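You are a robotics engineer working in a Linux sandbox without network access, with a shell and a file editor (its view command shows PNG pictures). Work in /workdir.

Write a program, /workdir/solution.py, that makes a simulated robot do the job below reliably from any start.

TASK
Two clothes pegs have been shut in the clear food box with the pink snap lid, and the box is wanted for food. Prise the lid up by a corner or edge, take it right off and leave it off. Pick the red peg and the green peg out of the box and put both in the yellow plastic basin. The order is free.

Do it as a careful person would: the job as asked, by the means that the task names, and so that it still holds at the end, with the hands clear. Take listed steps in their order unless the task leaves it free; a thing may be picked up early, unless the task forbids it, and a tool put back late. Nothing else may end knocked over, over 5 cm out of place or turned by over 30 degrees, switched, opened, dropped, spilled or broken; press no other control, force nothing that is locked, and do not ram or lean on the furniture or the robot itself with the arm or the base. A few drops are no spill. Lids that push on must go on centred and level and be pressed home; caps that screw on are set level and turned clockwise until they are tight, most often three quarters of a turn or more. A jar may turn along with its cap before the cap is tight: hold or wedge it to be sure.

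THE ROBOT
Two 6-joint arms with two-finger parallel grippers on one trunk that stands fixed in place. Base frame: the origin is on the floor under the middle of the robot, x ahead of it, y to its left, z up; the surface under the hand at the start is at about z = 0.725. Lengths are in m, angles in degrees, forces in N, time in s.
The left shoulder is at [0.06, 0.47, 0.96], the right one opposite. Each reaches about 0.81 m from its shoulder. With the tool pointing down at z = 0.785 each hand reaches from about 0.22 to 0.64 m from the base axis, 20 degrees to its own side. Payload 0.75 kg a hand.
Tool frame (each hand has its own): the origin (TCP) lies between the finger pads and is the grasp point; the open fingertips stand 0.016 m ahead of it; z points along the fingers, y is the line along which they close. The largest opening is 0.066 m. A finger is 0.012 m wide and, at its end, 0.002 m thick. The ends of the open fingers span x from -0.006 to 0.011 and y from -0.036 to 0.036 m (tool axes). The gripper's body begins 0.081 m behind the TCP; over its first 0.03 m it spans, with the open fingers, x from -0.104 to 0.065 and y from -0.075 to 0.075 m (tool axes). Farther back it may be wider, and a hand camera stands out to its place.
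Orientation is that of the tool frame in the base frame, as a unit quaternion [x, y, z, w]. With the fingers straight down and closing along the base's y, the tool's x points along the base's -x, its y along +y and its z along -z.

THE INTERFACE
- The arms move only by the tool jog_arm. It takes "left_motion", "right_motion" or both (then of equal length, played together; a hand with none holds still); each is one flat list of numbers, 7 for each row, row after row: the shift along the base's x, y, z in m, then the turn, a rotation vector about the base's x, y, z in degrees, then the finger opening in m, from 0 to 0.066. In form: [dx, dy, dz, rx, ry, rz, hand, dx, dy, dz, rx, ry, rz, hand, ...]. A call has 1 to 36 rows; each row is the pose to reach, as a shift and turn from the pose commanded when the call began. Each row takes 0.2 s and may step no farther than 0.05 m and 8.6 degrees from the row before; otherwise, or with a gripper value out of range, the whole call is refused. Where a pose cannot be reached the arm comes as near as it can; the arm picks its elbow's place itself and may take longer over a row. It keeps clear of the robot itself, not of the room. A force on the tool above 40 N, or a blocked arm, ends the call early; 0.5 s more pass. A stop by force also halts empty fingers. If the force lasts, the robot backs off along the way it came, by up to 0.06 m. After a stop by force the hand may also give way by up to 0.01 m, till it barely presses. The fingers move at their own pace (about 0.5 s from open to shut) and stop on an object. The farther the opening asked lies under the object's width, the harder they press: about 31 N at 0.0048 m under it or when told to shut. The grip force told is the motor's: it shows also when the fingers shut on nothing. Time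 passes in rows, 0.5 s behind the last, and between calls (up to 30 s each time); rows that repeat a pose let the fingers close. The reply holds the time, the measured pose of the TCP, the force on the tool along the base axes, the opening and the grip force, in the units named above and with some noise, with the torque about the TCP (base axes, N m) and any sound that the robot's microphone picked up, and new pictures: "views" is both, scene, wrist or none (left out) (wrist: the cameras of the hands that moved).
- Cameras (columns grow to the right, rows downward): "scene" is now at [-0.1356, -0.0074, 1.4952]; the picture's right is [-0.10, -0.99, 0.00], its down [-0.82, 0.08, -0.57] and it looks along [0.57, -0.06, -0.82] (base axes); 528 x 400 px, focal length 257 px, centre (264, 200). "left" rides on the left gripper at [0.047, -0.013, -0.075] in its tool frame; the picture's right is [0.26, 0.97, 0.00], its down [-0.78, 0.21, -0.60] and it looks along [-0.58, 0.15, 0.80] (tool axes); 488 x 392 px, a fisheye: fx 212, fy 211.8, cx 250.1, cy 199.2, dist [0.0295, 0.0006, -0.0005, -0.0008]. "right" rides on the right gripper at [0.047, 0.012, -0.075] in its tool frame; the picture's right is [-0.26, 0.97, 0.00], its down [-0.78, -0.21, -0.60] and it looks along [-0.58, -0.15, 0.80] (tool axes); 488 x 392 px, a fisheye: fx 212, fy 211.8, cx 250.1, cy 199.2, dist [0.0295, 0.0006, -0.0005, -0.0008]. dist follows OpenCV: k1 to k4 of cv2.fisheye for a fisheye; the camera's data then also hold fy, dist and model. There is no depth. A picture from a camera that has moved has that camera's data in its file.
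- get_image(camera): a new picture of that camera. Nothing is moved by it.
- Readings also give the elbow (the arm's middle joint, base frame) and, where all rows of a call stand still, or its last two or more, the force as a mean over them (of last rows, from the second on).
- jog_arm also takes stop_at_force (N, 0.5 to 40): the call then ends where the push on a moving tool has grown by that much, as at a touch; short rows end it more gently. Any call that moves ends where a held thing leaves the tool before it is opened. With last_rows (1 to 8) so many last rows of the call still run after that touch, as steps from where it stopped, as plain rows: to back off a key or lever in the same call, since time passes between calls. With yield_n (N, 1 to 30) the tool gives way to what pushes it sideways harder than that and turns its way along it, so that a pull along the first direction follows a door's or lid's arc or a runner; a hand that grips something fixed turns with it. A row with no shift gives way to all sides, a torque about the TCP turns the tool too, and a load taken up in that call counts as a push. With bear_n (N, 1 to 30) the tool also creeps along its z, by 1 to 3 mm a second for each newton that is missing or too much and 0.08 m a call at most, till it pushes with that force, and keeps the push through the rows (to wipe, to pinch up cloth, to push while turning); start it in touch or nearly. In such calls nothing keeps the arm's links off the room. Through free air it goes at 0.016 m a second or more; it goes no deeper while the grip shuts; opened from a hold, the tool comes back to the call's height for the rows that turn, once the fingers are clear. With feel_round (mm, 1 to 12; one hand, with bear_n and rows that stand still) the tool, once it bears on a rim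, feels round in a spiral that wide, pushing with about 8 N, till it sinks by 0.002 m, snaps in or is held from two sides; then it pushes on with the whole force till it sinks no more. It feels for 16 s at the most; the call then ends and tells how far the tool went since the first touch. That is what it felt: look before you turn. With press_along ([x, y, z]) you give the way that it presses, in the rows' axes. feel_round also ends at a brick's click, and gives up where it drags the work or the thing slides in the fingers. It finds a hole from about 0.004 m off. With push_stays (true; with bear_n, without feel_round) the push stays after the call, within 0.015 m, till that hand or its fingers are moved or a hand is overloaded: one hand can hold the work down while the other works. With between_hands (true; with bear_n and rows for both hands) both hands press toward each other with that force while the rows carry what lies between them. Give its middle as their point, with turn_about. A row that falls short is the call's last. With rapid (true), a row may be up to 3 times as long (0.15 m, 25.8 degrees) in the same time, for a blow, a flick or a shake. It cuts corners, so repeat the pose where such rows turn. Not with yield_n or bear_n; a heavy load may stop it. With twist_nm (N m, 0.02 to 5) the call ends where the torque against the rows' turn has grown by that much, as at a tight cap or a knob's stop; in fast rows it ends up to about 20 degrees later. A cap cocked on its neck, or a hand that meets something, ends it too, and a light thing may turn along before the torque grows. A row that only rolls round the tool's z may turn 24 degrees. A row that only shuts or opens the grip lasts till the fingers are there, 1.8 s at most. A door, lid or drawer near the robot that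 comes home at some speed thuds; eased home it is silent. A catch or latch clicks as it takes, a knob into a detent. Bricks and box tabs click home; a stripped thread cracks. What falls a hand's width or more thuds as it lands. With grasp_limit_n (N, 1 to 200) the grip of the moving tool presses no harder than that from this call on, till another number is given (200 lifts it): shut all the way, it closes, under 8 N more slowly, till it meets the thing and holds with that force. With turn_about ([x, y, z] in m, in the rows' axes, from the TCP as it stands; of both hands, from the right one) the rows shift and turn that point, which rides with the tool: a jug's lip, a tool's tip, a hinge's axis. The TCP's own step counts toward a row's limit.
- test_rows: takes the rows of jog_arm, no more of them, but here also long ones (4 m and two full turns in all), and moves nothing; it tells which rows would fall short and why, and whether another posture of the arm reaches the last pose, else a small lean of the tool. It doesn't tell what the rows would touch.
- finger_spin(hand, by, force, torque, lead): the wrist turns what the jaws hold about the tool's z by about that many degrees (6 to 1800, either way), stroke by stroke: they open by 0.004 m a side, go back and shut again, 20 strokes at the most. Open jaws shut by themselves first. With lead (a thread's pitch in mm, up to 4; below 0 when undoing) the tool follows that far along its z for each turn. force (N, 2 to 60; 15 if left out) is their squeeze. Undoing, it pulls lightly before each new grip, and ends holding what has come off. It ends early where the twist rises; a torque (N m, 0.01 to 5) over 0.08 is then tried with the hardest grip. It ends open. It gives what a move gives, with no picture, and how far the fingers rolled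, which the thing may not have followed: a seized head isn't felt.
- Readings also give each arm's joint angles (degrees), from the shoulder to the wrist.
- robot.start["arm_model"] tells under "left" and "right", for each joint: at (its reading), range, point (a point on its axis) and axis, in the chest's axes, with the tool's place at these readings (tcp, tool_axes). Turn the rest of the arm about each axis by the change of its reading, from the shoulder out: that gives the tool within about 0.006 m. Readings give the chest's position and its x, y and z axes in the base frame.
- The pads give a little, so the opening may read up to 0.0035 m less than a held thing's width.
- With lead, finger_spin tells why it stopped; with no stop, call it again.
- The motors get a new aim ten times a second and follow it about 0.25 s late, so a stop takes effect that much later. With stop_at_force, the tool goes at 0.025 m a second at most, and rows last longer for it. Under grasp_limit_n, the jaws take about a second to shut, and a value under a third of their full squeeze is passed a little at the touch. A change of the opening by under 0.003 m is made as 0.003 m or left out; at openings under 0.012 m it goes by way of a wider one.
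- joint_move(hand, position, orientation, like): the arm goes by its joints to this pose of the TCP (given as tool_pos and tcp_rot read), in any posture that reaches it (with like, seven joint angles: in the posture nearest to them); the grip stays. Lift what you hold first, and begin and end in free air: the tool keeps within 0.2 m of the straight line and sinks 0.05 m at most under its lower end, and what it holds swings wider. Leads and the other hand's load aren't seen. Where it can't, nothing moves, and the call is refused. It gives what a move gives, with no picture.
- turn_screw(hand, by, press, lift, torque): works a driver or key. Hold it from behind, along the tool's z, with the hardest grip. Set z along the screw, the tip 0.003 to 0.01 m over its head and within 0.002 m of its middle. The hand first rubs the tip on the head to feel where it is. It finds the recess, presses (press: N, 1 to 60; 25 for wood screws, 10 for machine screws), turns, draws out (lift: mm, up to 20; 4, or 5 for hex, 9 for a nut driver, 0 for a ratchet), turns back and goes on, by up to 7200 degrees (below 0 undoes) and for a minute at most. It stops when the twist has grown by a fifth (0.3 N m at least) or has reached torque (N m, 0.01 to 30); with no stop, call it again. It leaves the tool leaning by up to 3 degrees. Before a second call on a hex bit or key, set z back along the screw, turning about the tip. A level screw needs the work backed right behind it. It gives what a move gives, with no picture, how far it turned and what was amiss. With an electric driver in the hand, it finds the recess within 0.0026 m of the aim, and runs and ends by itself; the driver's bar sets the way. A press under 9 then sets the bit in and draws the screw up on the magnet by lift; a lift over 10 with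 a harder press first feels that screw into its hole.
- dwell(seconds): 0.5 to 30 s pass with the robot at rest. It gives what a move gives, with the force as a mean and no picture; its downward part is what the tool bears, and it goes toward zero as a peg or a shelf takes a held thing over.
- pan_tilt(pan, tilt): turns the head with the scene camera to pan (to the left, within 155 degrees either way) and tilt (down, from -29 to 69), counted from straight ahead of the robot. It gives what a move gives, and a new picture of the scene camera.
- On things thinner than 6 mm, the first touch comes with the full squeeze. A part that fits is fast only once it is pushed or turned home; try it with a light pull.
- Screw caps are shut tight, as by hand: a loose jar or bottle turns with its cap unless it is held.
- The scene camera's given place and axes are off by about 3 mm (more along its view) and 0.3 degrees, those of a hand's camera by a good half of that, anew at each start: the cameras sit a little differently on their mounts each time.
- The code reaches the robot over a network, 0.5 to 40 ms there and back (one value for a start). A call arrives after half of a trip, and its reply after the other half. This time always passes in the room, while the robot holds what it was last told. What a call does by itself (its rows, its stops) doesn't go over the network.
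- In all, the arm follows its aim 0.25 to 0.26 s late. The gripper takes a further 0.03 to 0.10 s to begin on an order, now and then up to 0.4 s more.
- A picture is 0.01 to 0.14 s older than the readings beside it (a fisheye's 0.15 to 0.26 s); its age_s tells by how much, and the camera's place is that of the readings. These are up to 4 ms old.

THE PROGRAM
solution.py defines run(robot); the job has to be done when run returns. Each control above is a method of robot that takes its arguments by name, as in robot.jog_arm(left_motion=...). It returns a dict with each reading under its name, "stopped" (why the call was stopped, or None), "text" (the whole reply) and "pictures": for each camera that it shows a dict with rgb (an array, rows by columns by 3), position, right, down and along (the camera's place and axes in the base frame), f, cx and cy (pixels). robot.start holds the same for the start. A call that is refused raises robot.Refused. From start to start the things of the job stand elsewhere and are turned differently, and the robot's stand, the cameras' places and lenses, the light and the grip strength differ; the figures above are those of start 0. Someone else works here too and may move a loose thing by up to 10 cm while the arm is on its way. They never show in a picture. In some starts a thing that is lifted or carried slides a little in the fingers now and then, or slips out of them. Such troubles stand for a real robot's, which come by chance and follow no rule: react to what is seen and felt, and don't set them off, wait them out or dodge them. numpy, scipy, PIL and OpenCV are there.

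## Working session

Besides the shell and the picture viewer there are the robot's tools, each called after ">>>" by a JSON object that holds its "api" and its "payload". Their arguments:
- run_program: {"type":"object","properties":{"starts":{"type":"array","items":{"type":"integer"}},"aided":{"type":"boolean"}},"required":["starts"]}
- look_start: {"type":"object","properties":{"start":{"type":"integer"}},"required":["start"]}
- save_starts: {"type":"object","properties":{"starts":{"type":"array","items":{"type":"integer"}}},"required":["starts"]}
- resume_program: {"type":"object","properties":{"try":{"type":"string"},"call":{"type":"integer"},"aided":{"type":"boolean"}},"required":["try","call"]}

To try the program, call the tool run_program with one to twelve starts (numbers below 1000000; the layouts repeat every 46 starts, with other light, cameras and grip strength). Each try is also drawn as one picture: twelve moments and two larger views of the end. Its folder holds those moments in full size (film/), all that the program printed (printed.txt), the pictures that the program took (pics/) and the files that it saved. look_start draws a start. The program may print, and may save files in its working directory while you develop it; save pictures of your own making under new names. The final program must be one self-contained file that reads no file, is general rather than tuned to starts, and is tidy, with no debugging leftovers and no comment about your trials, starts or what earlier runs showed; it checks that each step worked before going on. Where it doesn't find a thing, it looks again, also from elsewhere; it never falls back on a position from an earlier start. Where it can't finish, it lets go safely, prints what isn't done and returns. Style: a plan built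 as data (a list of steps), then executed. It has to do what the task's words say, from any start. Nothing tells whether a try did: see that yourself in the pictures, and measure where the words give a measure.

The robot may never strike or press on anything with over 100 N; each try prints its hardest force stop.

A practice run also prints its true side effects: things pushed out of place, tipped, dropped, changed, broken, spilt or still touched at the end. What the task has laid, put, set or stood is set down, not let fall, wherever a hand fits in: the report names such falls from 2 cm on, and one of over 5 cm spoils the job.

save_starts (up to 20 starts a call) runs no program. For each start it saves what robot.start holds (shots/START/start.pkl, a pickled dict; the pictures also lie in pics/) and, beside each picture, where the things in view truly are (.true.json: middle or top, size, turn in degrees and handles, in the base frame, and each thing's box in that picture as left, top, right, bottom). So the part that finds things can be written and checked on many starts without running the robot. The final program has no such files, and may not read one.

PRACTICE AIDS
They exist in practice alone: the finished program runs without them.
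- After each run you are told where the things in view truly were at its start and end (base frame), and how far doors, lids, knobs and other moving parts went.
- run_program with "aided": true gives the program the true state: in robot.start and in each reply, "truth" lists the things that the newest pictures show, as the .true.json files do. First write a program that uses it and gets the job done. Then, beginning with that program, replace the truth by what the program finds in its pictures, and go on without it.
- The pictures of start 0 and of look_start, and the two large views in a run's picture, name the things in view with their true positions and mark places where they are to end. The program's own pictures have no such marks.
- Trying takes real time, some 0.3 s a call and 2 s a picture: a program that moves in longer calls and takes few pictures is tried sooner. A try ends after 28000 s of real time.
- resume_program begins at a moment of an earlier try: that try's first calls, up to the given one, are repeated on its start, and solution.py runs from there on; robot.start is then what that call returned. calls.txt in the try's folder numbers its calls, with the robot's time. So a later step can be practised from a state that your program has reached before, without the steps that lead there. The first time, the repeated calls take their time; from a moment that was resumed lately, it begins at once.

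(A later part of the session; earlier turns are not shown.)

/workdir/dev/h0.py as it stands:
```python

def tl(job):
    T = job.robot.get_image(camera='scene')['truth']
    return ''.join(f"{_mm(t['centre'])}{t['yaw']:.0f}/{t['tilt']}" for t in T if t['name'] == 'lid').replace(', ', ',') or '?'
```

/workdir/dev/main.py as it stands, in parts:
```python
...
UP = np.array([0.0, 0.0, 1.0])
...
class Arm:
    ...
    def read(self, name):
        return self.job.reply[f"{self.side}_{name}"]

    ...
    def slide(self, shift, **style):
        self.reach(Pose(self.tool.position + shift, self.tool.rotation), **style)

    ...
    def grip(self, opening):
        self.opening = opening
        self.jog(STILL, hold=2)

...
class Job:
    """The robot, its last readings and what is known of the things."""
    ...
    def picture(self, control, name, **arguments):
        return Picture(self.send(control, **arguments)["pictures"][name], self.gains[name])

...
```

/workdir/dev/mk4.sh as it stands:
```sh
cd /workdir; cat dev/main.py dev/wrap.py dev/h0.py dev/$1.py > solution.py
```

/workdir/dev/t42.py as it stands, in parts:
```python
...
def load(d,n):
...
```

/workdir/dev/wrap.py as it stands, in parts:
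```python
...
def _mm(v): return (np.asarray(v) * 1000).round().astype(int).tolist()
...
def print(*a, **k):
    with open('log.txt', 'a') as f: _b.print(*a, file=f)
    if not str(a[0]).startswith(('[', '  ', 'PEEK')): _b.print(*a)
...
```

```bash
cd /workdir; sed -n '/EMULATED/,/PIC #16/p' runs/094_start27/log.txt | cut -c1-200; echo; sed -n '1,/PIC #7/p' runs/094_start30/log.txt | cut -c1-170
```

```text
EMULATED DROP lid over box [408, 258, 886]
take the lid off: emulated slip
[81.8] travel<park l [0, 0, 57] -> [410, 258, 944] F [13, 1, -7] 0.0 q   
[84.5] swing<travel l JM -> [313, 567, 963] F [1, 0, -7] 0.0 q [-21, -12, 119, 0, 76, -21]  
[85.4] travel<park l [3, 3, 15] -> [316, 571, 977] F [0, -1, -8] 0.0 q   
  PIC #9 scene box [403, 185, 789] 92 0 | peg [395, 179, 769] 92 0 | basin [404, -126, 751] -113 0 | peg [419, 200, 769] 92 0 | peg [601, 378, 730] 90 0
   FIND #9 basin ([403, -128, 779], [-2.3, -5.6, 12.1], 'moved', [-97, -128, 3]) 0.0
   FIND #9 lid ([399, 159, 837], [3.6, 2.1, 1.4], 'moved', [-101, 159, 61]) 0.0
[89.0] swing<travel r JM -> [399, 37, 925] F [-14, -16, 0] 0.066 q [47, 35, 70, 34, 52, 122]  
[90.3] travel<begin r [-1, 2, -52] -> [400, 42, 880] F [4, 3, 6] 0.036 q   
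[91.2] look<sight r [0, 0, 0] -> [399, 42, 879] F [5, 4, 6] 0.036 q   
  PIC #10 right box [403, 185, 789] 92 0 | peg [395, 179, 769] 92 0 | basin [404, -126, 751] -113 0 | peg [419, 200, 769] 92 0 | lid [407, 159, 820] 91 4 | peg [601, 378, 730] 90 0
   FIND #10 lid ([418, 157, 833], [5.3, 6.2, -2.5], 'moved', [19, -2, -5]) 0.0
[93.1] push<remove_lid r [14, 11, -57] -> [408, 51, 817] F [-14, -14, 4] 0.036 q   
[94.1] push<remove_lid r [0, 4, 3] -> [411, 55, 821] F [-11, -13, 4] 0.036 q   
[97.8] push<remove_lid r [5, 74, 7] -> [418, 129, 826] F [-20, -27, 2] 0.036 q   
[98.7] push<remove_lid r [0, -16, 17] -> [413, 113, 818] F [21, 26, -6] 0.036 q   
[99.9] push<remove_lid r [3, -32, 38] -> [419, 85, 860] F [17, 20, -4] 0.036 q   
[101.2] travel<park r [1, 2, 80] -> [421, 86, 933] F [-3, -2, -8] 0.036 q   
[103.9] swing<travel r JM -> [320, -570, 967] F [13, -4, 1] 0.036 q [-21, -12, 118, 0, 75, -20]  
[104.8] travel<park r [-3, 0, 9] -> [316, -571, 976] F [13, -4, 2] 0.036 q   
  PIC #11 scene box [404, 216, 789] 89 0 | peg [395, 211, 769] 88 0 | basin [404, -126, 751] -113 0 | peg [421, 230, 769] 88 0 | lid [404, 216, 817] 88 0 | peg [601, 378, 730] 90 0
   FIND #11 basin ([403, -127, 779], [-2.0, -5.8, 5.5], 'moved', [-97, -127, 3]) 0.1
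   FIND #11 lid ([401, 216, 828], [0.5, -0.6, -0.7], 'moved', [-99, 216, 52]) 0.0
[108.6] swing<travel l JM -> [402, 348, 941] F [1, 0, 3] 0.0 q [-15, 21, 120, 71, 90, 126]  
[110.3] travel<begin l [-1, -2, -52] -> [400, 346, 891] F [2, 2, 5] 0.032 q   
[111.3] look<sight l [0, 0, 0] -> [400, 345, 890] F [1, 2, 6] 0.032 q   
  PIC #12 left box [404, 216, 789] 89 0 | basin [404, -126, 751] -113 0 | peg [421, 230, 769] 88 0 | lid [404, 216, 817] 88 0 | peg [601, 378, 730] 90 0
   FIND #12 lid ([403, 218, 821], [-0.9, 0.3, -2.8], 'moved', [2, 2, -7]) 0.0
[112.8] lift_lid<remove_lid l [11, -27, -67] -> [406, 317, 823] F [-10, -2, 7] 0.032 q   
[113.8] lift_lid<remove_lid l [2, 0, 1] -> [409, 318, 822] F [-11, 0, 7] 0.032 q   
[114.7] look<see_lid l [0, 0, 0] -> [409, 317, 822] F [-9, -1, 8] 0.032 q   
  PIC #13 left box [404, 216, 789] 89 0 | peg [395, 211, 769] 88 0 | basin [404, -126, 751] -113 0 | peg [421, 230, 769] 88 0 | lid [404, 216, 817] 88 0 | peg [601, 378, 730] 90 0
   FIND #13 lid ([401, 219, 821], [-1.3, 0.5, -7.3], 'moved', [-2, 1, 0]) 0.0
[116.5] lift_lid<remove_lid l [3, -29, -1] -> [411, 289, 820] F [-11, 0, 8] 0.032 q   
[117.4] lift_lid<remove_lid l [1, 0, 13] -> [410, 289, 822] F [7, 1, -10] 0.032 q   
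[119.0] grip<lift_lid l [0, 0, 0] -> [410, 289, 823] F [6, 1, -3] 0.0092 q   
[120.9] slide<lift_lid l [0, 0, 60] -> [415, 289, 883] F [12, 0, -11] 0.0084 q   
[123.6] lay_lid<remove_lid l [-48, 231, 5] -> [366, 515, 886] F [-2, -4, -8] 0.0084 q   
[126.1] lay_lid<remove_lid l [-4, -1, -105] -> [362, 516, 794] F [-8, -6, 10] 0.01 q   
[127.1] lay_lid<remove_lid l [5, 2, -4] -> [366, 518, 789] F [-10, -7, 8] 0.01 q   
[129.4] grip<lay_lid l [0, 0, 0] -> [366, 518, 789] F [2, 4, -1] 0.016 q   
[130.8] lay_lid<remove_lid l [3, 0, -8] -> [369, 521, 780] F [3, 10, 11] 0.0182 q   
[132.6] lay_lid<remove_lid l [1, -2, -20] -> [373, 525, 778] F [-8, -6, 2] 0.0202 q   stopped in row 6 (left hand): the force on the tool passed its limit at 53 N (the readings are from after the stop
take the lid off: stopped in row 6 (left hand): the force on the tool passed its limit at 53 N (the readings are from after the stop); the commanded pose is now the measured one
[134.1] regroup l [5, 47, 42] -> [376, 569, 811] F [-2, -3, -9] 0.0162 q   
[135.6] travel<park l [2, 2, 129] -> [381, 576, 938] F [-2, 0, -8] 0.0162 q   
[138.2] swing<travel l JM -> [317, 570, 967] F [12, 6, 3] 0.0162 q [-21, -12, 118, 0, 76, -21]  
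[139.2] travel<park l [-1, -1, 11] -> [316, 570, 977] F [10, 5, 2] 0.0162 q   
  PIC #14 scene box [376, 441, 754] 96 0 | peg [370, 392, 734] 99 0 | basin [404, -126, 751] -113 0 | peg [390, 415, 734] 97 0 | lid [368, 554, 763] 95 25 | peg [601, 378, 730] 90 0
   FIND #14 basin ([404, -128, 779], [-1.8, -5.8, 3.7], 'moved', [-96, -128, 3]) 0.0
   FIND #14 lid ([369, 551, 770], [-0.8, 14.8, 68.1], 'moved', [-131, 551, -6]) 0.0
[142.3] swing<travel l JM -> [379, 202, 924] F [-11, 10, -2] 0.0162 q [42, 8, 103, -5, 58, 47]  
[143.4] travel<go_over l [1, -2, -39] -> [385, 196, 892] F [3, -2, 7] 0.0262 q   
[144.3] look<pick_peg l [0, 0, 0] -> [384, 196, 888] F [3, -2, 5] 0.0262 q   
  PIC #15 left box [376, 441, 754] 96 0 | peg [370, 392, 734] 99 0 | basin [404, -126, 751] -113 0 | peg [390, 415, 734] 97 0 | peg [601, 378, 730] 90 0 | lid [368, 554, 763] 95 25
   FIND #15 green peg None 0.0
put the green peg in the basin: the left hand does not see the green peg where it was
[145.5] travel<park l [0, 0, 56] -> [383, 198, 928] F [0, 1, -11] 0.0262 q   
[147.5] swing<travel l JM -> [319, 570, 967] F [13, 3, 1] 0.0262 q [-21, -12, 118, 0, 75, -20]  
[148.4] travel<park l [-3, 0, 10] -> [316, 570, 977] F [10, 3, -1] 0.0262 q   
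  PIC #16 scene box [376, 441, 754] 96 0 | peg [370, 392, 734] 99 0 | basin [404, -126, 751] -113 0 | peg [390, 415, 734] 97 0 | lid [368, 554, 763] 95 25 | peg [601, 378, 730] 90 0

[2.2] swing<travel l JM -> [318, 569, 967] F [14, 4, 3] 0.0659 q [-21, -12, 118, 0, 76, -21]  
[3.2] travel<park l [-1, 0, 10] -> [315, 571, 977] F [15, 4, 4] 0.0659 q   
[5.2] swing<travel r JM -> [317, -569, 968] F [13, -3, 4] 0.0659 q [-21, -12, 118, 0, 76, -21]  
[6.2] travel<park r [-1, 0, 10] -> [316, -569, 977] F [12, -4, 4] 0.0659 q   
  PIC #1 scene box [400, 73, 789] 90 0 | basin [375, -177, 751] 11 0
   FIND #1 basin ([372, -187, 780], [-10.9, 2.0, 154.1], 'moved', [-128, -187, 4]) 0.1
   FIND #1 lid ([404, 66, 818], [0.5, -1.6, 0.2], 'moved', [-96, 66, 2]) 0.1
[10.8] swing<travel l JM -> [396, 209, 940] F [4, -2, 9] 0.0659 q [22, 5, 145, -45, -53, -38]  
[12.3] travel<begin l [-2, -1, -49] -> [393, 205, 893] F [4, 0, 7] 0.0087 q   
[15.3] swing<travel r JM -> [372, -39, 929] F [-10, -11, 2] 0.0659 q [43, 16, 111, 79, 29, 151]  
[16.2] travel<begin r [0, 2, -22] -> [375, -33, 913] F [-1, 0, 5] 0.0659 q   
[17.2] look<sight r [0, 0, 0] -> [375, -32, 912] F [1, 0, 4] 0.0659 q   
  PIC #2 right box [400, 73, 789] 90 0 | basin [375, -177, 751] 11 0 | lid [400, 73, 816] 90 0 | peg [601, 267, 730] 90 0
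   FIND #2 lid ([404, 78, 832], [3.9, 3.4, -0.7], 'moved', [1, 12, 15]) 0.0
[18.5] prise_lid r [26, 29, -49] -> [395, -8, 856] F [-12, -9, 5] 0.0659 q   
[19.4] prise_lid r [3, 3, 6] -> [398, -4, 859] F [-10, -9, 2] 0.0659 q   
[20.4] look<see_lid r [0, 0, 0] -> [398, -4, 860] F [-10, -7, 2] 0.0659 q   
  PIC #3 right box [400, 73, 789] 90 0 | basin [375, -177, 751] 11 0 | lid [400, 73, 816] 90 0 | peg [601, 267, 730] 90 0
   FIND #3 lid ([411, 76, 835], [4.2, 2.9, -0.9], 'moved', [6, -2, 2]) 0.0
[21.9] prise_lid r [1, 16, -36] -> [402, 10, 827] F [-9, -11, 6] 0.0659 q   
[23.1] prise_lid r [1, 13, 1] -> [402, 23, 829] F [-11, -14, 4] 0.0659 q   
[24.0] look<sight l [0, 0, 0] -> [391, 206, 890] F [1, 1, 6] 0.0087 q   
  PIC #4 left box [400, 74, 789] 90 0 | peg [391, 68, 769] 90 0 | basin [375, -177, 751] 11 0 | peg [416, 88, 769] 90 0 | lid [400, 74, 816] 90 0 | peg [601, 267, 730] 90
   FIND #4 lid ([383, 66, 814], [0.9, -3.1, -3.9], 'moved', [-21, 0, -4]) 0.1
[25.7] prise_lid l [2, -31, -26] -> [390, 176, 862] F [-8, 5, 9] 0.0087 q   
[26.7] look<see_lid l [0, 0, 0] -> [390, 176, 862] F [-8, 3, 8] 0.0087 q   
  PIC #5 left box [400, 75, 789] 90 0 | peg [391, 69, 769] 90 0 | basin [375, -177, 751] 11 0 | peg [416, 89, 769] 90 0 | lid [400, 75, 816] 90 0 | peg [601, 267, 730] 90
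   FIND #5 lid ([381, 68, 816], [0.8, -2.9, -4.3], 'moved', [-2, 2, 3]) 0.0
[28.7] prise_lid l [5, -13, -64] -> [395, 164, 799] F [-6, 4, 11] 0.0087 q   
[29.9] prise_lid l [-2, -19, -1] -> [393, 145, 798] F [-8, 5, 10] 0.0087 q   
[31.5] jog_both<clamp_box l [-1, -4, 6] -> [393, 144, 798] F [-6, 8, 2] 0.0087 q   
[31.5] jog_both<clamp_box r [-5, 3, 2] -> [401, 27, 830] F [2, 1, 2] 0.0659 q   
[33.0] jog_both<clamp_box l [-3, -5, 2] -> [392, 143, 798] F [-9, 11, 5] 0.0086 q   
[33.0] jog_both<clamp_box r [-3, 5, 6] -> [400, 26, 829] F [-9, -14, 2] 0.0659 q   
[34.6] jog_both<clamp_box l [-7, -9, 3] -> [394, 142, 798] F [-1, 19, -2] 0.0086 q   
[34.6] jog_both<clamp_box r [-9, 7, 3] -> [401, 26, 829] F [2, -13, 0] 0.0659 q   
[36.2] jog_both<clamp_box l [-4, -6, 2] -> [394, 141, 798] F [3, 22, -1] 0.0084 q   
[36.2] jog_both<clamp_box r [-4, 4, 5] -> [401, 26, 828] F [-1, -22, 2] 0.0659 q   
[37.8] jog_both<clamp_box l [-1, -3, 2] -> [394, 141, 798] F [-1, 28, -3] 0.0084 q   
[37.8] jog_both<clamp_box r [0, 0, 0] -> [402, 25, 828] F [0, -22, 2] 0.0659 q   
[39.3] jog_both<clamp_box l [-1, -2, 1] -> [392, 140, 798] F [-1, 26, -4] 0.0084 q   
[39.3] jog_both<clamp_box r [0, 0, 0] -> [402, 25, 828] F [-1, -21, 1] 0.0661 q   
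[40.9] jog_both<clamp_box l [-1, -2, 1] -> [392, 139, 798] F [-1, 28, -1] 0.0084 q   
[40.9] jog_both<clamp_box r [0, 0, 0] -> [403, 25, 828] F [0, -22, 2] 0.0661 q   
  CLAMP 25 [[-1.0, 28.0, -1.0], [0.0, -22.0, 2.0]]
[42.5] grip<prise_lid l [0, 0, 0] -> [392, 139, 799] F [-3, 26, 0] 0.0219 q   
[43.8] grip<prise_lid l [0, 0, 0] -> [393, 139, 799] F [-4, 28, -1] 0.0315 q   
[45.4] grip<prise_lid l [0, 0, 0] -> [393, 139, 799] F [-1, 26, -2] 0.0433 q  pop 
[46.1] grip<prise_lid l [0, 0, 0] -> [394, 140, 801] F [-2, 4, 4] 0.0502 q   stopped in row 1 (left hand): the force on the tool passed its limit at 40 N (the readings ar
prise the lid up: stopped in row 1 (left hand): the force on the tool passed its limit at 40 N (the readings are from after the stop); the commanded pose is now the measu
[47.6] regroup l [-18, 42, 25] -> [375, 180, 818] F [7, -5, -16] 0.0515 q   
[49.2] regroup r [-4, -43, 42] -> [401, -16, 862] F [10, 12, -8] 0.0659 q   
[50.8] travel<park l [0, 0, 129] -> [379, 178, 945] F [6, -3, -12] 0.0515 q   
[54.1] swing<travel l JM -> [313, 569, 962] F [0, -1, -10] 0.0515 q [-21, -12, 119, 0, 75, -21]  
[55.0] travel<park l [3, 1, 16] -> [317, 570, 977] F [1, -1, -11] 0.0515 q   
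[56.4] travel<park r [3, 2, 88] -> [403, -18, 942] F [-2, -2, -7] 0.0659 q   
[59.4] swing<travel r JM -> [319, -569, 968] F [13, -3, 1] 0.0659 q [-21, -12, 118, 0, 75, -21]  
[60.3] travel<park r [-3, 0, 10] -> [316, -571, 977] F [10, -2, -1] 0.0659 q   
  PIC #6 scene box [398, 73, 789] 96 0 | peg [387, 71, 769] 100 0 | basin [375, -177, 751] 11 0 | peg [408, 97, 769] 95 0
   FIND #6 basin ([372, -187, 780], [-11.2, 3.4, 167.5], 'moved', [-128, -187, 4]) 0.0
   FIND #6 lid ([404, 63, 818], [0.6, -1.6, 3.6], 'moved', [-96, 63, 2]) 0.0
[64.1] swing<travel l JM -> [395, 193, 943] F [4, 1, 6] 0.0515 q [12, 18, 126, 96, 72, 124]  
[65.5] travel<begin l [-1, -1, -64] -> [390, 191, 877] F [-3, 2, 6] 0.0325 q   
[66.4] look<sight l [0, 0, 0] -> [390, 190, 875] F [-4, 2, 7] 0.0325 q   
  PIC #7 left box [398, 73, 789] 96 0 | peg [387, 71, 769] 100 0 | basin [375, -177, 751] 11 0 | peg [408, 97, 769] 95 0 | lid [398, 69, 819] 95 2 | peg [601, 267, 730] 9
```

```bash
cd /workdir; ls runs/094_start27/film runs/094_start27 | head -40; grep -n -i "snap\|pop\|click\|thud" runs/094_start27/log.txt runs/094_start27/calls.txt | cut -c1-200; grep -h "grip<lift_lid" runs/09[1-4]*/log.txt | awk '{print $(NF-1), $NF}' | sort | uniq -c | sort -k2 | head -40; python3 dev/ov2.py runs/094_start27 /tmp/a.png 1.4 2 12 13
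```

```text
runs/094_start27:
calls.txt
film
film.png
finds.pkl
log.txt
p01.pkl
p02.pkl
p03.pkl
p04.pkl
p05.pkl
p06.pkl
p07.pkl
p08.pkl
p09.pkl
p10.pkl
p11.pkl
p12.pkl
p13.pkl
p14.pkl
p15.pkl
p16.pkl
p17.pkl
p18.pkl
p19.pkl
p20.pkl
p21.pkl
p22.pkl
p23.pkl
p24.pkl
p25.pkl
p26.pkl
p27.pkl
p28.pkl
p29.pkl
p30.pkl
p31.pkl
p32.pkl
p33.pkl
p34.pkl
runs/094_start27/log.txt:43:[39.9] grip<prise_lid l [0, 0, 0] -> [410, 260, 791] F [-1, 24, 3] 0.0208 q  pop 
      4 0.0 q
      3 0.0086 q
      2 0.0087 q
      2 0.0088 q
      4 0.0089 q
     11 0.009 q
      4 0.0091 q
      6 0.0092 q
      1 0.0093 q
      3 0.0094 q
      1 0.0095 q
      1 0.0096 q
      4 0.032 q
```

View /workdir/runs/094_start27/film.png

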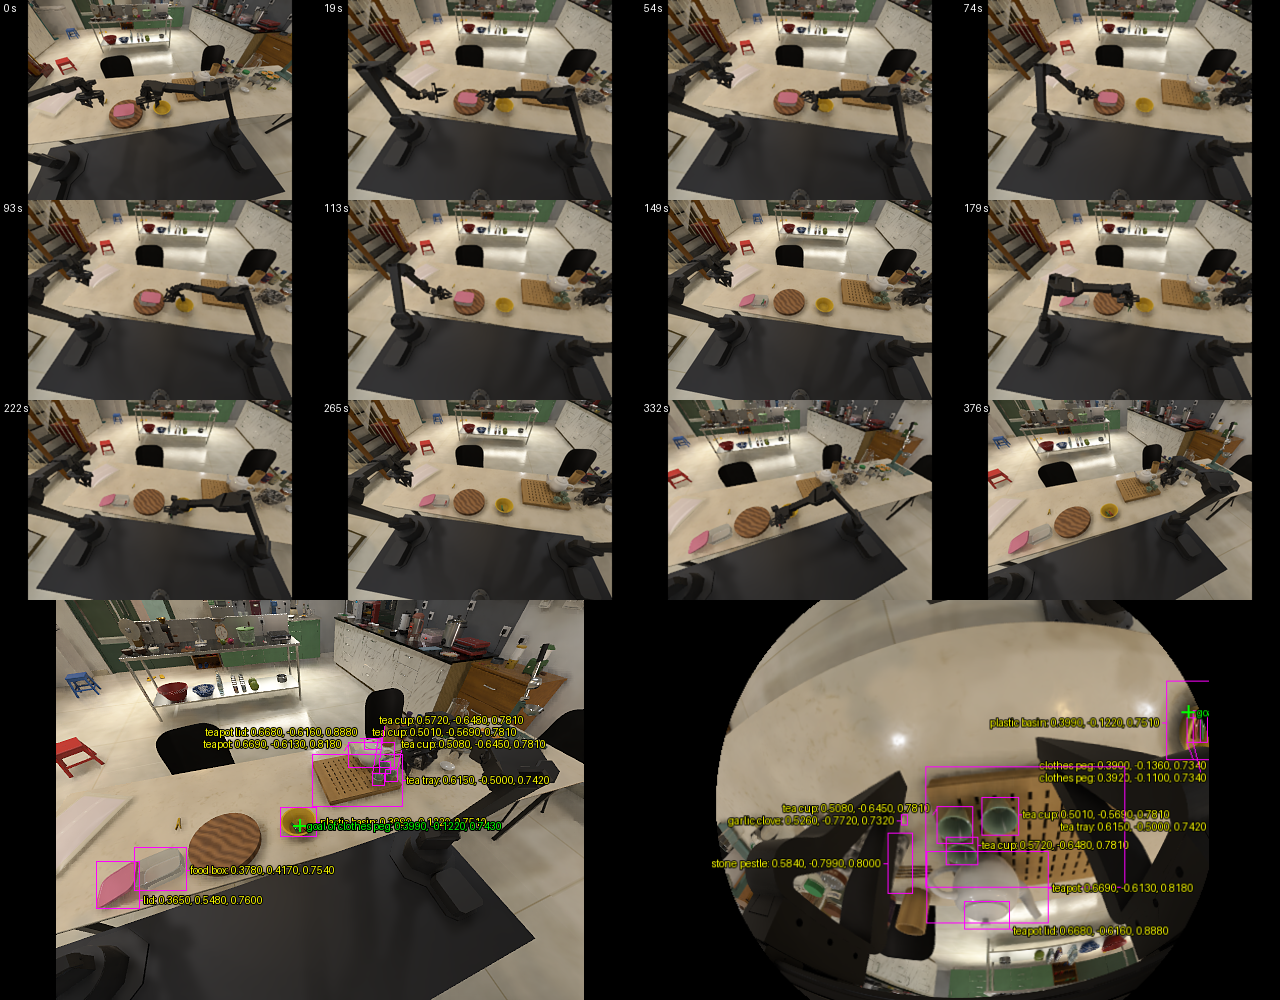

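```bash
cd /workdir; sed -n '60,95p' runs/094_start27/calls.txt | cut -c1-160; cat dev/h21.py | head -40; grep -l "snap" runs/0[5-9]*/log.txt | head -20; grep -h "snap" runs/0[6-9]*/log.txt | cut -c1-150 | head
```

```text
60 84.5 s joint_move
61 85.4 s jog_arm
62 86.4 s pan_tilt
63 89.0 s joint_move
64 90.3 s jog_arm
65 91.2 s jog_arm
66 91.2 s get_image
67 93.1 s jog_arm
68 94.1 s jog_arm
69 97.8 s jog_arm
70 98.7 s jog_arm
71 99.9 s jog_arm
72 101.2 s jog_arm
73 103.9 s joint_move
74 104.8 s jog_arm
75 105.8 s pan_tilt
76 108.6 s joint_move
77 110.3 s jog_arm
78 111.3 s jog_arm
79 111.3 s get_image
80 112.8 s jog_arm
81 113.8 s jog_arm
82 114.7 s jog_arm
83 114.7 s get_image
84 116.5 s jog_arm
85 117.4 s jog_arm
86 119.0 s jog_arm
87 120.9 s jog_arm
88 123.6 s jog_arm
89 126.1 s jog_arm
90 127.1 s jog_arm
91 129.4 s jog_arm
92 130.8 s jog_arm
93 132.6 s jog_arm
94 134.1 s jog_arm
95 135.6 s jog_arm

def run(robot):
    job = Job(robot)
    job.picture("get_image", "left", camera="left")
runs/055_start119/log.txt
runs/056_start119/log.txt
runs/057_start100/log.txt
runs/057_start119/log.txt
runs/061_start8/log.txt
runs/065_start12/log.txt
runs/065_start28/log.txt
runs/065_start38/log.txt
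runs/066_start38/log.txt
runs/066_start44/log.txt
runs/066_start8/log.txt
runs/067_start17/log.txt
runs/067_start31/log.txt
runs/067_start36/log.txt
runs/067_start44/log.txt
runs/067_start8/log.txt
runs/074_start231/log.txt
runs/074_start274/log.txt
[110.3] jog_both<prise_lid l [16, 20, 4] -> [386, 327, 792] F [-4, -2, -2] 0.0315 q  snap 
[110.3] jog_both<prise_lid r [40, -24, -15] -> [397, 205, 808] F [-1, -3, -1] 0.0661 q  snap 
[72.4] press<test l [0, -1, -33] -> [398, 252, 821] F [-13, 9, 30] 0.0 q  snap 
[144.1] press<test l [-1, 0, -35] -> [401, 248, 821] F [-4, 3, 28] 0.0 q  snap 
[215.3] press<test l [-1, -2, -33] -> [398, 249, 821] F [-7, 6, 29] 0.0 q  snap 
[67.9] press<test l [5, -3, -30] -> [455, 244, 819] F [-18, 9, 24] 0.0 q  snap 
[136.5] press<test l [3, -2, -32] -> [459, 248, 819] F [-9, 5, 25] 0.0 q  snap 
[207.6] press<test l [3, -4, -31] -> [464, 251, 819] F [-17, 10, 26] 0.0 q  snap 
[121.1] press<test l [-1, -1, -33] -> [405, 272, 821] F [-10, 7, 32] 0.0 q  snap 
[69.5] press<test l [4, -2, -33] -> [400, 273, 822] F [1, -2, -1] 0.0 q  snap stopped in row 5 (left hand): the force on the tool passed its limit at 
```

```bash
cd /workdir; cat > dev/h23.py <<'E'

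def run(robot):
    job = Job(robot); left = job.left; left.opening = 0
    job.reply = robot.dwell(seconds=0.5)
    def show(tag):
        for cam in ('left', 'scene'):
            job.picture("get_image", cam, camera=cam)
        print('PEEK', tag, _mm(left.tip), left.read('opening'), job.reply.get('heard'))
    show('gripped')
    for k in range(4):
        left.slide(0.015 * UP, pace=0.01)
        show(f'lift {k}')
    left.grip(0.003); show('eased')
E
sh dev/mk4.sh h23
```

```text
(no output)
```

>>> {"api": "resume_program", "payload": {"try": "094_start27", "call": 86, "aided": true}}

```text
start 27: the program ran to its end; ended at 127 s after 21 calls; force stops 0; side effects: food box/cap is still touched; picture: runs/095_start27/film.png
truly, at the start (base frame, m): food box middle [0.4, 0.184, 0.789], turned 90.0 degrees; plastic basin middle [0.404, -0.126, 0.751], turned -113.0 degrees; lid middle [0.4, 0.184, 0.816], turned 90.0 degrees; round chopping board middle [0.42, 0.184, 0.742], turned 90.0 degrees; clothes peg middle [0.601, 0.378, 0.73], turned 90.0 degrees; clothes peg jaw middle [0.601, 0.389, 0.73], turned to -0.0 degrees (shut 0.0, open 26.0)
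truly, at the end (base frame, m): food box middle [0.416, 0.223, 0.789], turned 89.0 degrees; clothes peg middle [0.406, 0.216, 0.769], turned 89.0 degrees; plastic basin middle [0.404, -0.126, 0.751], turned -113.0 degrees; clothes peg middle [0.431, 0.235, 0.769], turned 86.0 degrees; lid middle [0.413, 0.217, 0.887], turned 89.0 degrees; clothes peg jaw middle [0.432, 0.246, 0.769], turned to -0.0 degrees (shut 0.0, open 26.0); clothes peg jaw middle [0.406, 0.227, 0.769], turned to -0.0 degrees (shut 0.0, open 26.0); round chopping board middle [0.42, 0.184, 0.742], turned 90.0 degrees; tea cup middle [0.501, -0.569, 0.781], turned 90.0 degrees; tea cup middle [0.508, -0.645, 0.781], turned 90.0 degrees; tea cup middle [0.572, -0.648, 0.781], turned 90.0 degrees; teapot lid middle [0.668, -0.616, 0.888], turned -120.0 degrees; tea tray middle [0.615, -0.5, 0.742], turned 87.0 degrees; teapot middle [0.669, -0.613, 0.818], turned -120.0 degrees; stone pestle middle [0.584, -0.799, 0.8], turned 90.0 degrees
truly, parts that move: clothes peg jaw turns from 0 (shut) to 26 (open) degrees: -0 at the start, -0 to -0 on the way, -0 at the end; clothes peg jaw turns from 0 (shut) to 26 (open) degrees: -0 at the start, -0 to -0 on the way, -0 at the end; clothes peg jaw turns from 0 (shut) to 26 (open) degrees: -0 at the start, -0 to -0 on the way, -0 at the end; clothes peg jaw turns from 0 (shut) to 26 (open) degrees: -0 at the start, -0 to -0 on the way, -0 at the end; clothes peg jaw turns from 0 (shut) to 26 (open) degrees: -0 at the start, -0 to -0 on the way, -0 at the end; clothes peg jaw turns from 0 (shut) to 26 (open) degrees: -0 at the start, -0 to -0 on the way, -0 at the end; clothes peg jaw turns from 0 (shut) to 26 (open) degrees: -0 at the start, -0 to -0 on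 the way, -0 at the end; clothes peg jaw turns from 0 (shut) to 26 (open) degrees: -0 at the start, -0 to -0 on the way, -0 at the end
```

```bash
cd /workdir; cat runs/095_start27/log.txt | cut -c1-200 | grep -v scene
```

```text
  PIC #1 left box [404, 216, 790] 89 1 | peg [395, 210, 770] 88 1 | basin [404, -126, 751] -113 0 | peg [421, 230, 771] 88 1 | lid [404, 216, 818] 88 1
PEEK gripped [410, 289, 823] 0.0092 None
[121.3] slide<<module> l [0, 0, 20] -> [413, 288, 842] F [12, 0, -13] 0.0084 q   
  PIC #3 left box [407, 219, 801] 88 7 | peg [399, 215, 781] 88 7 | basin [404, -126, 751] -113 0 | peg [424, 235, 784] 88 7 | lid [407, 216, 831] 88 6
PEEK lift 0 [413, 288, 842] 0.0084 None
[122.5] slide<<module> l [1, 0, 19] -> [415, 289, 860] F [12, 0, -11] 0.0084 q   
  PIC #5 left box [410, 220, 819] 88 7 | peg [401, 216, 799] 88 7 | basin [404, -126, 751] -113 0 | peg [427, 235, 802] 88 7 | lid [409, 216, 849] 88 7
PEEK lift 1 [415, 289, 860] 0.0084 None
[123.7] slide<<module> l [1, 0, 19] -> [417, 289, 880] F [13, 0, -11] 0.0084 q   
  PIC #7 left box [412, 220, 838] 89 8 | peg [404, 216, 818] 88 8 | basin [404, -126, 751] -113 0 | peg [429, 236, 821] 88 8 | lid [412, 217, 868] 89 7
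PEEK lift 2 [417, 289, 880] 0.0084 None
[124.9] slide<<module> l [1, 0, 19] -> [418, 289, 899] F [14, 2, -10] 0.0084 q   
  PIC #9 left box [415, 220, 857] 89 8 | peg [407, 217, 836] 89 8 | basin [404, -126, 751] -113 0 | peg [432, 236, 840] 89 8 | lid [413, 217, 887] 89 7
PEEK lift 3 [418, 289, 899] 0.0084 None
[127.2] grip<<module> l [0, 0, 0] -> [418, 289, 899] F [-4, -1, 1] 0.0084 q   
  PIC #11 left box [416, 223, 789] 89 0 | peg [406, 216, 769] 89 0 | basin [404, -126, 751] -113 0 | peg [431, 235, 769] 86 0 | lid [413, 217, 887] 89 7
PEEK eased [418, 289, 899] 0.0084 None
```

```bash
cd /workdir; cat > dev/t51.py <<'E'
import re,glob,sys,numpy as np
def thing(line,name):
    m=re.search(name+r' \[(-?\d+), (-?\d+), (-?\d+)\] (-?\d+) (\d+)',line)
    return m and np.array(list(map(int,m.groups())))
for d in sorted(sum([glob.glob(f'runs/{r}_*') for r in sys.argv[1:]],[])):
    try: L=open(d+'/log.txt').read().splitlines()
    except: continue
    for i,l in enumerate(L):
        if 'slide<lift_lid' in l and 'slide<lift_lid' not in L[i-1]:
            j=max(k for k in range(i) if 'PIC' in L[k]); b,lid=thing(L[j],'box'),thing(L[j],'lid')
            seen=np.array(eval(re.search(r'lid \((\[[^\]]*\])',L[j+1]).group(1)))
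            tip=np.array(eval(re.search(r'-> (\[[^\]]*\])',L[i-1]).group(1)))
            k=next((k for k in range(i,len(L)) if 'PIC' in L[k] and thing(L[k],'box') is not None),None)
            if b is None or lid is None or k is None: continue
            print(d[5:].ljust(14),'lid-box',(lid-b).tolist(),'tip-seen',(tip-seen).tolist(),'box moved',(thing(L[k],'box')-b).tolist())
E
python3 dev/t51.py 080 081 082 083 084 085 086 087 088 091 092 093 094
```

```text
080_start146   lid-box [0, -1, 28, 1, 0] tip-seen [0, 70, 3] box moved [1, -3, 0, -1, 0]
080_start151   lid-box [0, 0, 28, 1, 0] tip-seen [0, 71, 2] box moved [1, -3, 0, 0, 0]
080_start176   lid-box [0, 1, 28, 0, 0] tip-seen [0, 71, 2] box moved [0, 0, 0, 0, 0]
080_start183   lid-box [0, 0, 28, 0, 0] tip-seen [-4, 71, 3] box moved [1, 0, 0, 0, 0]
080_start264   lid-box [1, 0, 28, 0, 0] tip-seen [-6, 69, 3] box moved [1, -5, 0, 0, 0]
080_start266   lid-box [0, 0, 28, 1, 0] tip-seen [0, 71, 3] box moved [1, -4, 0, 0, 0]
082_start151   lid-box [0, -3, 31, 0, 2] tip-seen [0, 71, 6] box moved [-1, -6, 0, 0, 0]
082_start153   lid-box [0, -3, 31, -1, 2] tip-seen [7, 69, 6] box moved [0, -10, 0, 0, 0]
082_start154   lid-box [0, 0, 28, -1, 0] tip-seen [0, 71, 0] box moved [0, -5, 0, -1, 0]
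082_start155   lid-box [0, -1, 28, 0, 0] tip-seen [-2, 72, 3] box moved [0, 0, 0, 0, 0]
082_start156   lid-box [1, -1, 28, 1, 0] tip-seen [-7, 70, 5] box moved [1, -6, 0, 0, 0]
082_start157   lid-box [-1, -2, 31, -1, 2] tip-seen [3, 72, 3] box moved [0, -5, 0, 0, 0]
082_start158   lid-box [-1, -2, 31, 1, 2] tip-seen [5, 69, 8] box moved [0, -9, 0, 0, 0]
082_start159   lid-box [0, 0, 28, 1, 0] tip-seen [5, 70, 6] box moved [1, -4, 0, 0, 0]
082_start160   lid-box [-1, -3, 31, -1, 2] tip-seen [-1, 69, 3] box moved [0, -7, 0, -1, 0]
082_start176   lid-box [-1, -1, 31, 2, 2] tip-seen [1, 71, 4] box moved [1, 0, 0, 1, 0]
083_start184   lid-box [0, -2, 30, -1, 2] tip-seen [5, 71, 3] box moved [0, -2, 0, 1, 0]
083_start185   lid-box [-1, -3, 31, -1, 2] tip-seen [-7, 70, 5] box moved [0, -8, 0, 0, 0]
083_start187   lid-box [0, 0, 28, 1, 0] tip-seen [-8, 69, 8] box moved [1, -5, 0, -1, 0]
083_start188   lid-box [0, -3, 31, -1, 2] tip-seen [-2, 70, 7] box moved [0, -4, 0, 0, 0]
083_start189   lid-box [0, -1, 28, -1, 0] tip-seen [4, 70, 2] box moved [1, -2, 0, -1, 0]
083_start190   lid-box [-2, -2, 31, 0, 3] tip-seen [-3, 70, 5] box moved [1, -8, 0, -1, 0]
083_start191   lid-box [-1, -3, 31, -1, 2] tip-seen [-2, 69, 7] box moved [-1, -1, 0, 0, 0]
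083_start197   lid-box [0, -3, 30, 0, 2] tip-seen [2, 70, 7] box moved [0, -3, 0, 0, 0]
083_start203   lid-box [0, 0, 28, 1, 0] tip-seen [1, 71, 3] box moved [0, -2, 0, 0, 0]
083_start232   lid-box [0, -3, 30, -2, 3] tip-seen [4, 70, 7] box moved [0, -7, 0, -1, 0]
084_start239   lid-box [-1, -2, 30, -1, 2] tip-seen [3, 69, 13] box moved [0, 0, 0, 0, 0]
084_start242   lid-box [0, 0, 28, 0, 0] tip-seen [-13, 70, 3] box moved [3, -5, 0, -1, 0]
084_start253   lid-box [-1, 0, 28, 0, 0] tip-seen [1, 70, 1] box moved [1, -3, 0, -1, 0]
084_start254   lid-box [0, 0, 28, 1, 0] tip-seen [-2, 70, -2] box moved [0, -6, 0, -1, 0]
084_start255   lid-box [0, 1, 28, -2, 0] tip-seen [-5, 70, 1] box moved [0, -3, 0, -1, 0]
084_start257   lid-box [0, 0, 28, 0, 0] tip-seen [4, 70, 0] box moved [2, -8, 0, -1, 0]
084_start259   lid-box [-1, -4, 30, -1, 2] tip-seen [-1, 70, 6] box moved [1, -6, 0, -1, 0]
084_start270   lid-box [0, 0, 28, 0, 0] tip-seen [-2, 71, 5] box moved [-1, 0, 0, -1, 0]
084_start273   lid-box [0, -2, 31, -1, 2] tip-seen [6, 70, 6] box moved [1, -7, 0, -1, 0]
084_start274   lid-box [0, 0, 28, 1, 0] tip-seen [4, 70, 2] box moved [0, -4, 0, 0, 0]
085_start253   lid-box [0, 0, 28, -1, 0] tip-seen [-1, 70, 0] box moved [1, -3, 0, -1, 0]
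085_start256   lid-box [0, -3, 31, -1, 2] tip-seen [-2, 69, 3] box moved [1, -7, 0, -1, 0]
085_start260   lid-box [0, 0, 28, 1, 0] tip-seen [7, 70, 6] box moved [1, -3, 0, 0, 0]
085_start273   lid-box [0, 0, 28, 0, 0] tip-seen [5, 70, 3] box moved [1, -3, 0, -1, 0]
086_start260   lid-box [0, 1, 28, 1, 0] tip-seen [-5, 70, 8] box moved [0, -3, 0, 0, 0]
087_start256   lid-box [-19, 10, 32, 7, 6] tip-seen [-14, 68, -2] box moved [1, 1, 0, 0, 0]
088_start202   lid-box [-3, -4, 32, 2, 4] tip-seen [-5, 69, 6] box moved [0, -10, 0, -1, 0]
088_start207   lid-box [0, 0, 28, 0, 0] tip-seen [1, 71, 3] box moved [0, -2, 0, 0, 0]
088_start212   lid-box [0, 1, 28, -1, 0] tip-seen [6, 71, 0] box moved [0, -2, 0, -1, 0]
088_start215   lid-box [-14, 7, 32, 10, 5] tip-seen [-20, 67, 0] box moved [1, 1, 0, 0, 0]
088_start216   lid-box [0, -1, 28, 0, 0] tip-seen [-1, 71, 1] box moved [0, -5, 0, -1, 0]
088_start217   lid-box [0, 0, 28, 1, 0] tip-seen [2, 71, 5] box moved [1, -1, 0, 0, 0]
088_start219   lid-box [0, 0, 28, -1, 0] tip-seen [6, 71, 4] box moved [1, -3, 0, 0, 0]
088_start221   lid-box [0, -1, 28, 1, 0] tip-seen [-2, 70, 0] box moved [1, -5, 0, -1, 0]
088_start223   lid-box [0, -3, 31, -1, 2] tip-seen [1, 70, 7] box moved [1, -8, 0, -1, 0]
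088_start226   lid-box [1, 0, 28, 1, 0] tip-seen [3, 70, 5] box moved [1, -2, 0, -1, 0]
088_start227   lid-box [-1, -2, 30, 0, 2] tip-seen [4, 70, 8] box moved [1, -3, 0, -1, 0]
091_start183   lid-box [-1, -2, 30, -1, 2] tip-seen [0, 72, 6] box moved [0, 0, 0, 0, 0]
091_start184   lid-box [1, 0, 28, 1, 0] tip-seen [-6, 70, 1] box moved [0, 0, 0, 0, 0]
091_start191   lid-box [0, 0, 28, 2, 0] tip-seen [-3, 70, 4] box moved [0, 0, 0, 1, 0]
091_start215   lid-box [-1, -1, 28, 1, 0] tip-seen [-13, 70, 3] box moved [1, -4, 0, 1, 0]
091_start221   lid-box [0, 0, 28, 1, 0] tip-seen [-1, 71, 1] box moved [1, -4, 0, -1, 0]
091_start225   lid-box [0, 0, 28, 0, 0] tip-seen [11, 69, 7] box moved [-1, -2, 0, -1, 0]
091_start232   lid-box [0, 0, 28, 1, 0] tip-seen [3, 70, 4] box moved [2, -3, 0, 0, 0]
091_start242   lid-box [-1, -2, 31, 0, 2] tip-seen [1, 71, 6] box moved [0, -7, 0, 0, 0]
091_start260   lid-box [1, 0, 28, 0, 0] tip-seen [8, 70, 6] box moved [2, -2, 0, -1, 0]
091_start274   lid-box [0, 0, 28, 2, 0] tip-seen [1, 71, 1] box moved [1, -4, 0, 1, 0]
092_start216   lid-box [-1, -3, 31, -1, 2] tip-seen [-1, 71, 2] box moved [0, -7, 0, 0, 0]
092_start225   lid-box [0, -2, 31, -1, 2] tip-seen [12, 70, 11] box moved [0, -6, 0, 0, 0]
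092_start239   lid-box [-1, -2, 31, -1, 2] tip-seen [8, 69, 11] box moved [0, -5, 0, 0, 0]
092_start254   lid-box [0, 0, 28, 2, 0] tip-seen [-2, 70, -2] box moved [1, -5, 0, 0, 0]
092_start255   lid-box [0, -1, 28, 2, 0] tip-seen [-5, 70, 1] box moved [0, -4, 0, 0, 0]
092_start264   lid-box [0, 0, 28, 1, 0] tip-seen [-6, 71, 3] box moved [1, -3, 0, 1, 0]
092_start266   lid-box [0, -1, 28, 1, 0] tip-seen [-9, 70, 5] box moved [0, -4, 0, 0, 0]
092_start273   lid-box [0, 1, 28, 1, 0] tip-seen [0, 70, 5] box moved [0, -2, 0, 0, 0]
093_start0     lid-box [-1, -2, 31, 0, 2] tip-seen [2, 70, 3] box moved [0, -6, 0, 0, 0]
093_start10    lid-box [-1, -3, 31, 0, 2] tip-seen [4, 70, 7] box moved [0, -7, 0, -1, 0]
093_start11    lid-box [0, 0, 28, -1, 0] tip-seen [7, 70, 2] box moved [0, -5, 0, 0, 0]
093_start12    lid-box [0, 0, 28, 1, 0] tip-seen [5, 70, 6] box moved [1, -4, 0, 0, 0]
093_start19    lid-box [0, -3, 31, -1, 2] tip-seen [3, 71, 4] box moved [1, -9, 0, -2, 0]
093_start2     lid-box [0, 0, 28, 2, 0] tip-seen [2, 70, 4] box moved [0, -5, 0, 0, 0]
093_start21    lid-box [-34, 8, 31, -14, 7] tip-seen [24, 67, 7] box moved [1, 0, 0, 0, 0]
093_start27    lid-box [0, 0, 28, -1, 0] tip-seen [4, 71, 1] box moved [2, 0, 0, -1, 0]
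093_start34    lid-box [0, -1, 28, 1, 0] tip-seen [-6, 71, 1] box moved [1, -5, 0, 0, 0]
093_start4     lid-box [0, -1, 28, 1, 0] tip-seen [7, 70, 3] box moved [1, -4, 0, 0, 0]
093_start5     lid-box [0, 0, 28, 1, 0] tip-seen [1, 71, 1] box moved [0, -3, 0, 0, 0]
094_start0     lid-box [1, -2, 31, -1, 2] tip-seen [1, 70, 2] box moved [0, -8, 0, -1, 0]
094_start18    lid-box [-2, -2, 32, -2, 4] tip-seen [1, 71, 6] box moved [0, -3, 0, 0, 0]
094_start24    lid-box [0, 0, 28, 1, 0] tip-seen [-3, 71, 0] box moved [0, -1, 0, -1, 0]
094_start27    lid-box [0, -1, 28, 0, 0] tip-seen [4, 70, 5] box moved [0, -1, 0, 0, 0]
094_start27    lid-box [0, 0, 28, -1, 0] tip-seen [9, 70, 2] box moved [-28, 225, -35, 7, 0]
094_start30    lid-box [0, -4, 30, -1, 2] tip-seen [0, 69, 11] box moved [0, -8, 0, 0, 0]
094_start30    lid-box [0, 0, 28, 0, 0] tip-seen [0, 73, 6] box moved [2, -1, 0, -1, 0]
094_start40    lid-box [0, -1, 28, 0, 0] tip-seen [-2, 69, 8] box moved [0, -4, 0, 0, 0]
094_start41    lid-box [0, 0, 28, 1, 0] tip-seen [10, 69, 8] box moved [-1, -5, 0, 1, 0]
```

```bash
cd /workdir; python3 - <<'E'
import pickle
from PIL import Image
o=Image.new('RGB',(1500,900))
for k,n in enumerate((3,7,11)):
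    p=pickle.load(open(f'runs/095_start27/p{n:02d}.pkl','rb'))
    o.paste(Image.fromarray(p['pic']['rgb']),(500*k,0))
    p=pickle.load(open(f'runs/095_start27/p{n+1:02d}.pkl','rb'))
    o.paste(Image.fromarray(p['pic']['rgb']).crop((140,110,300,270)).resize((490,490),Image.LANCZOS),(500*k,400))
o.save('/tmp/a.png')
E
```

```text
(no output)
```

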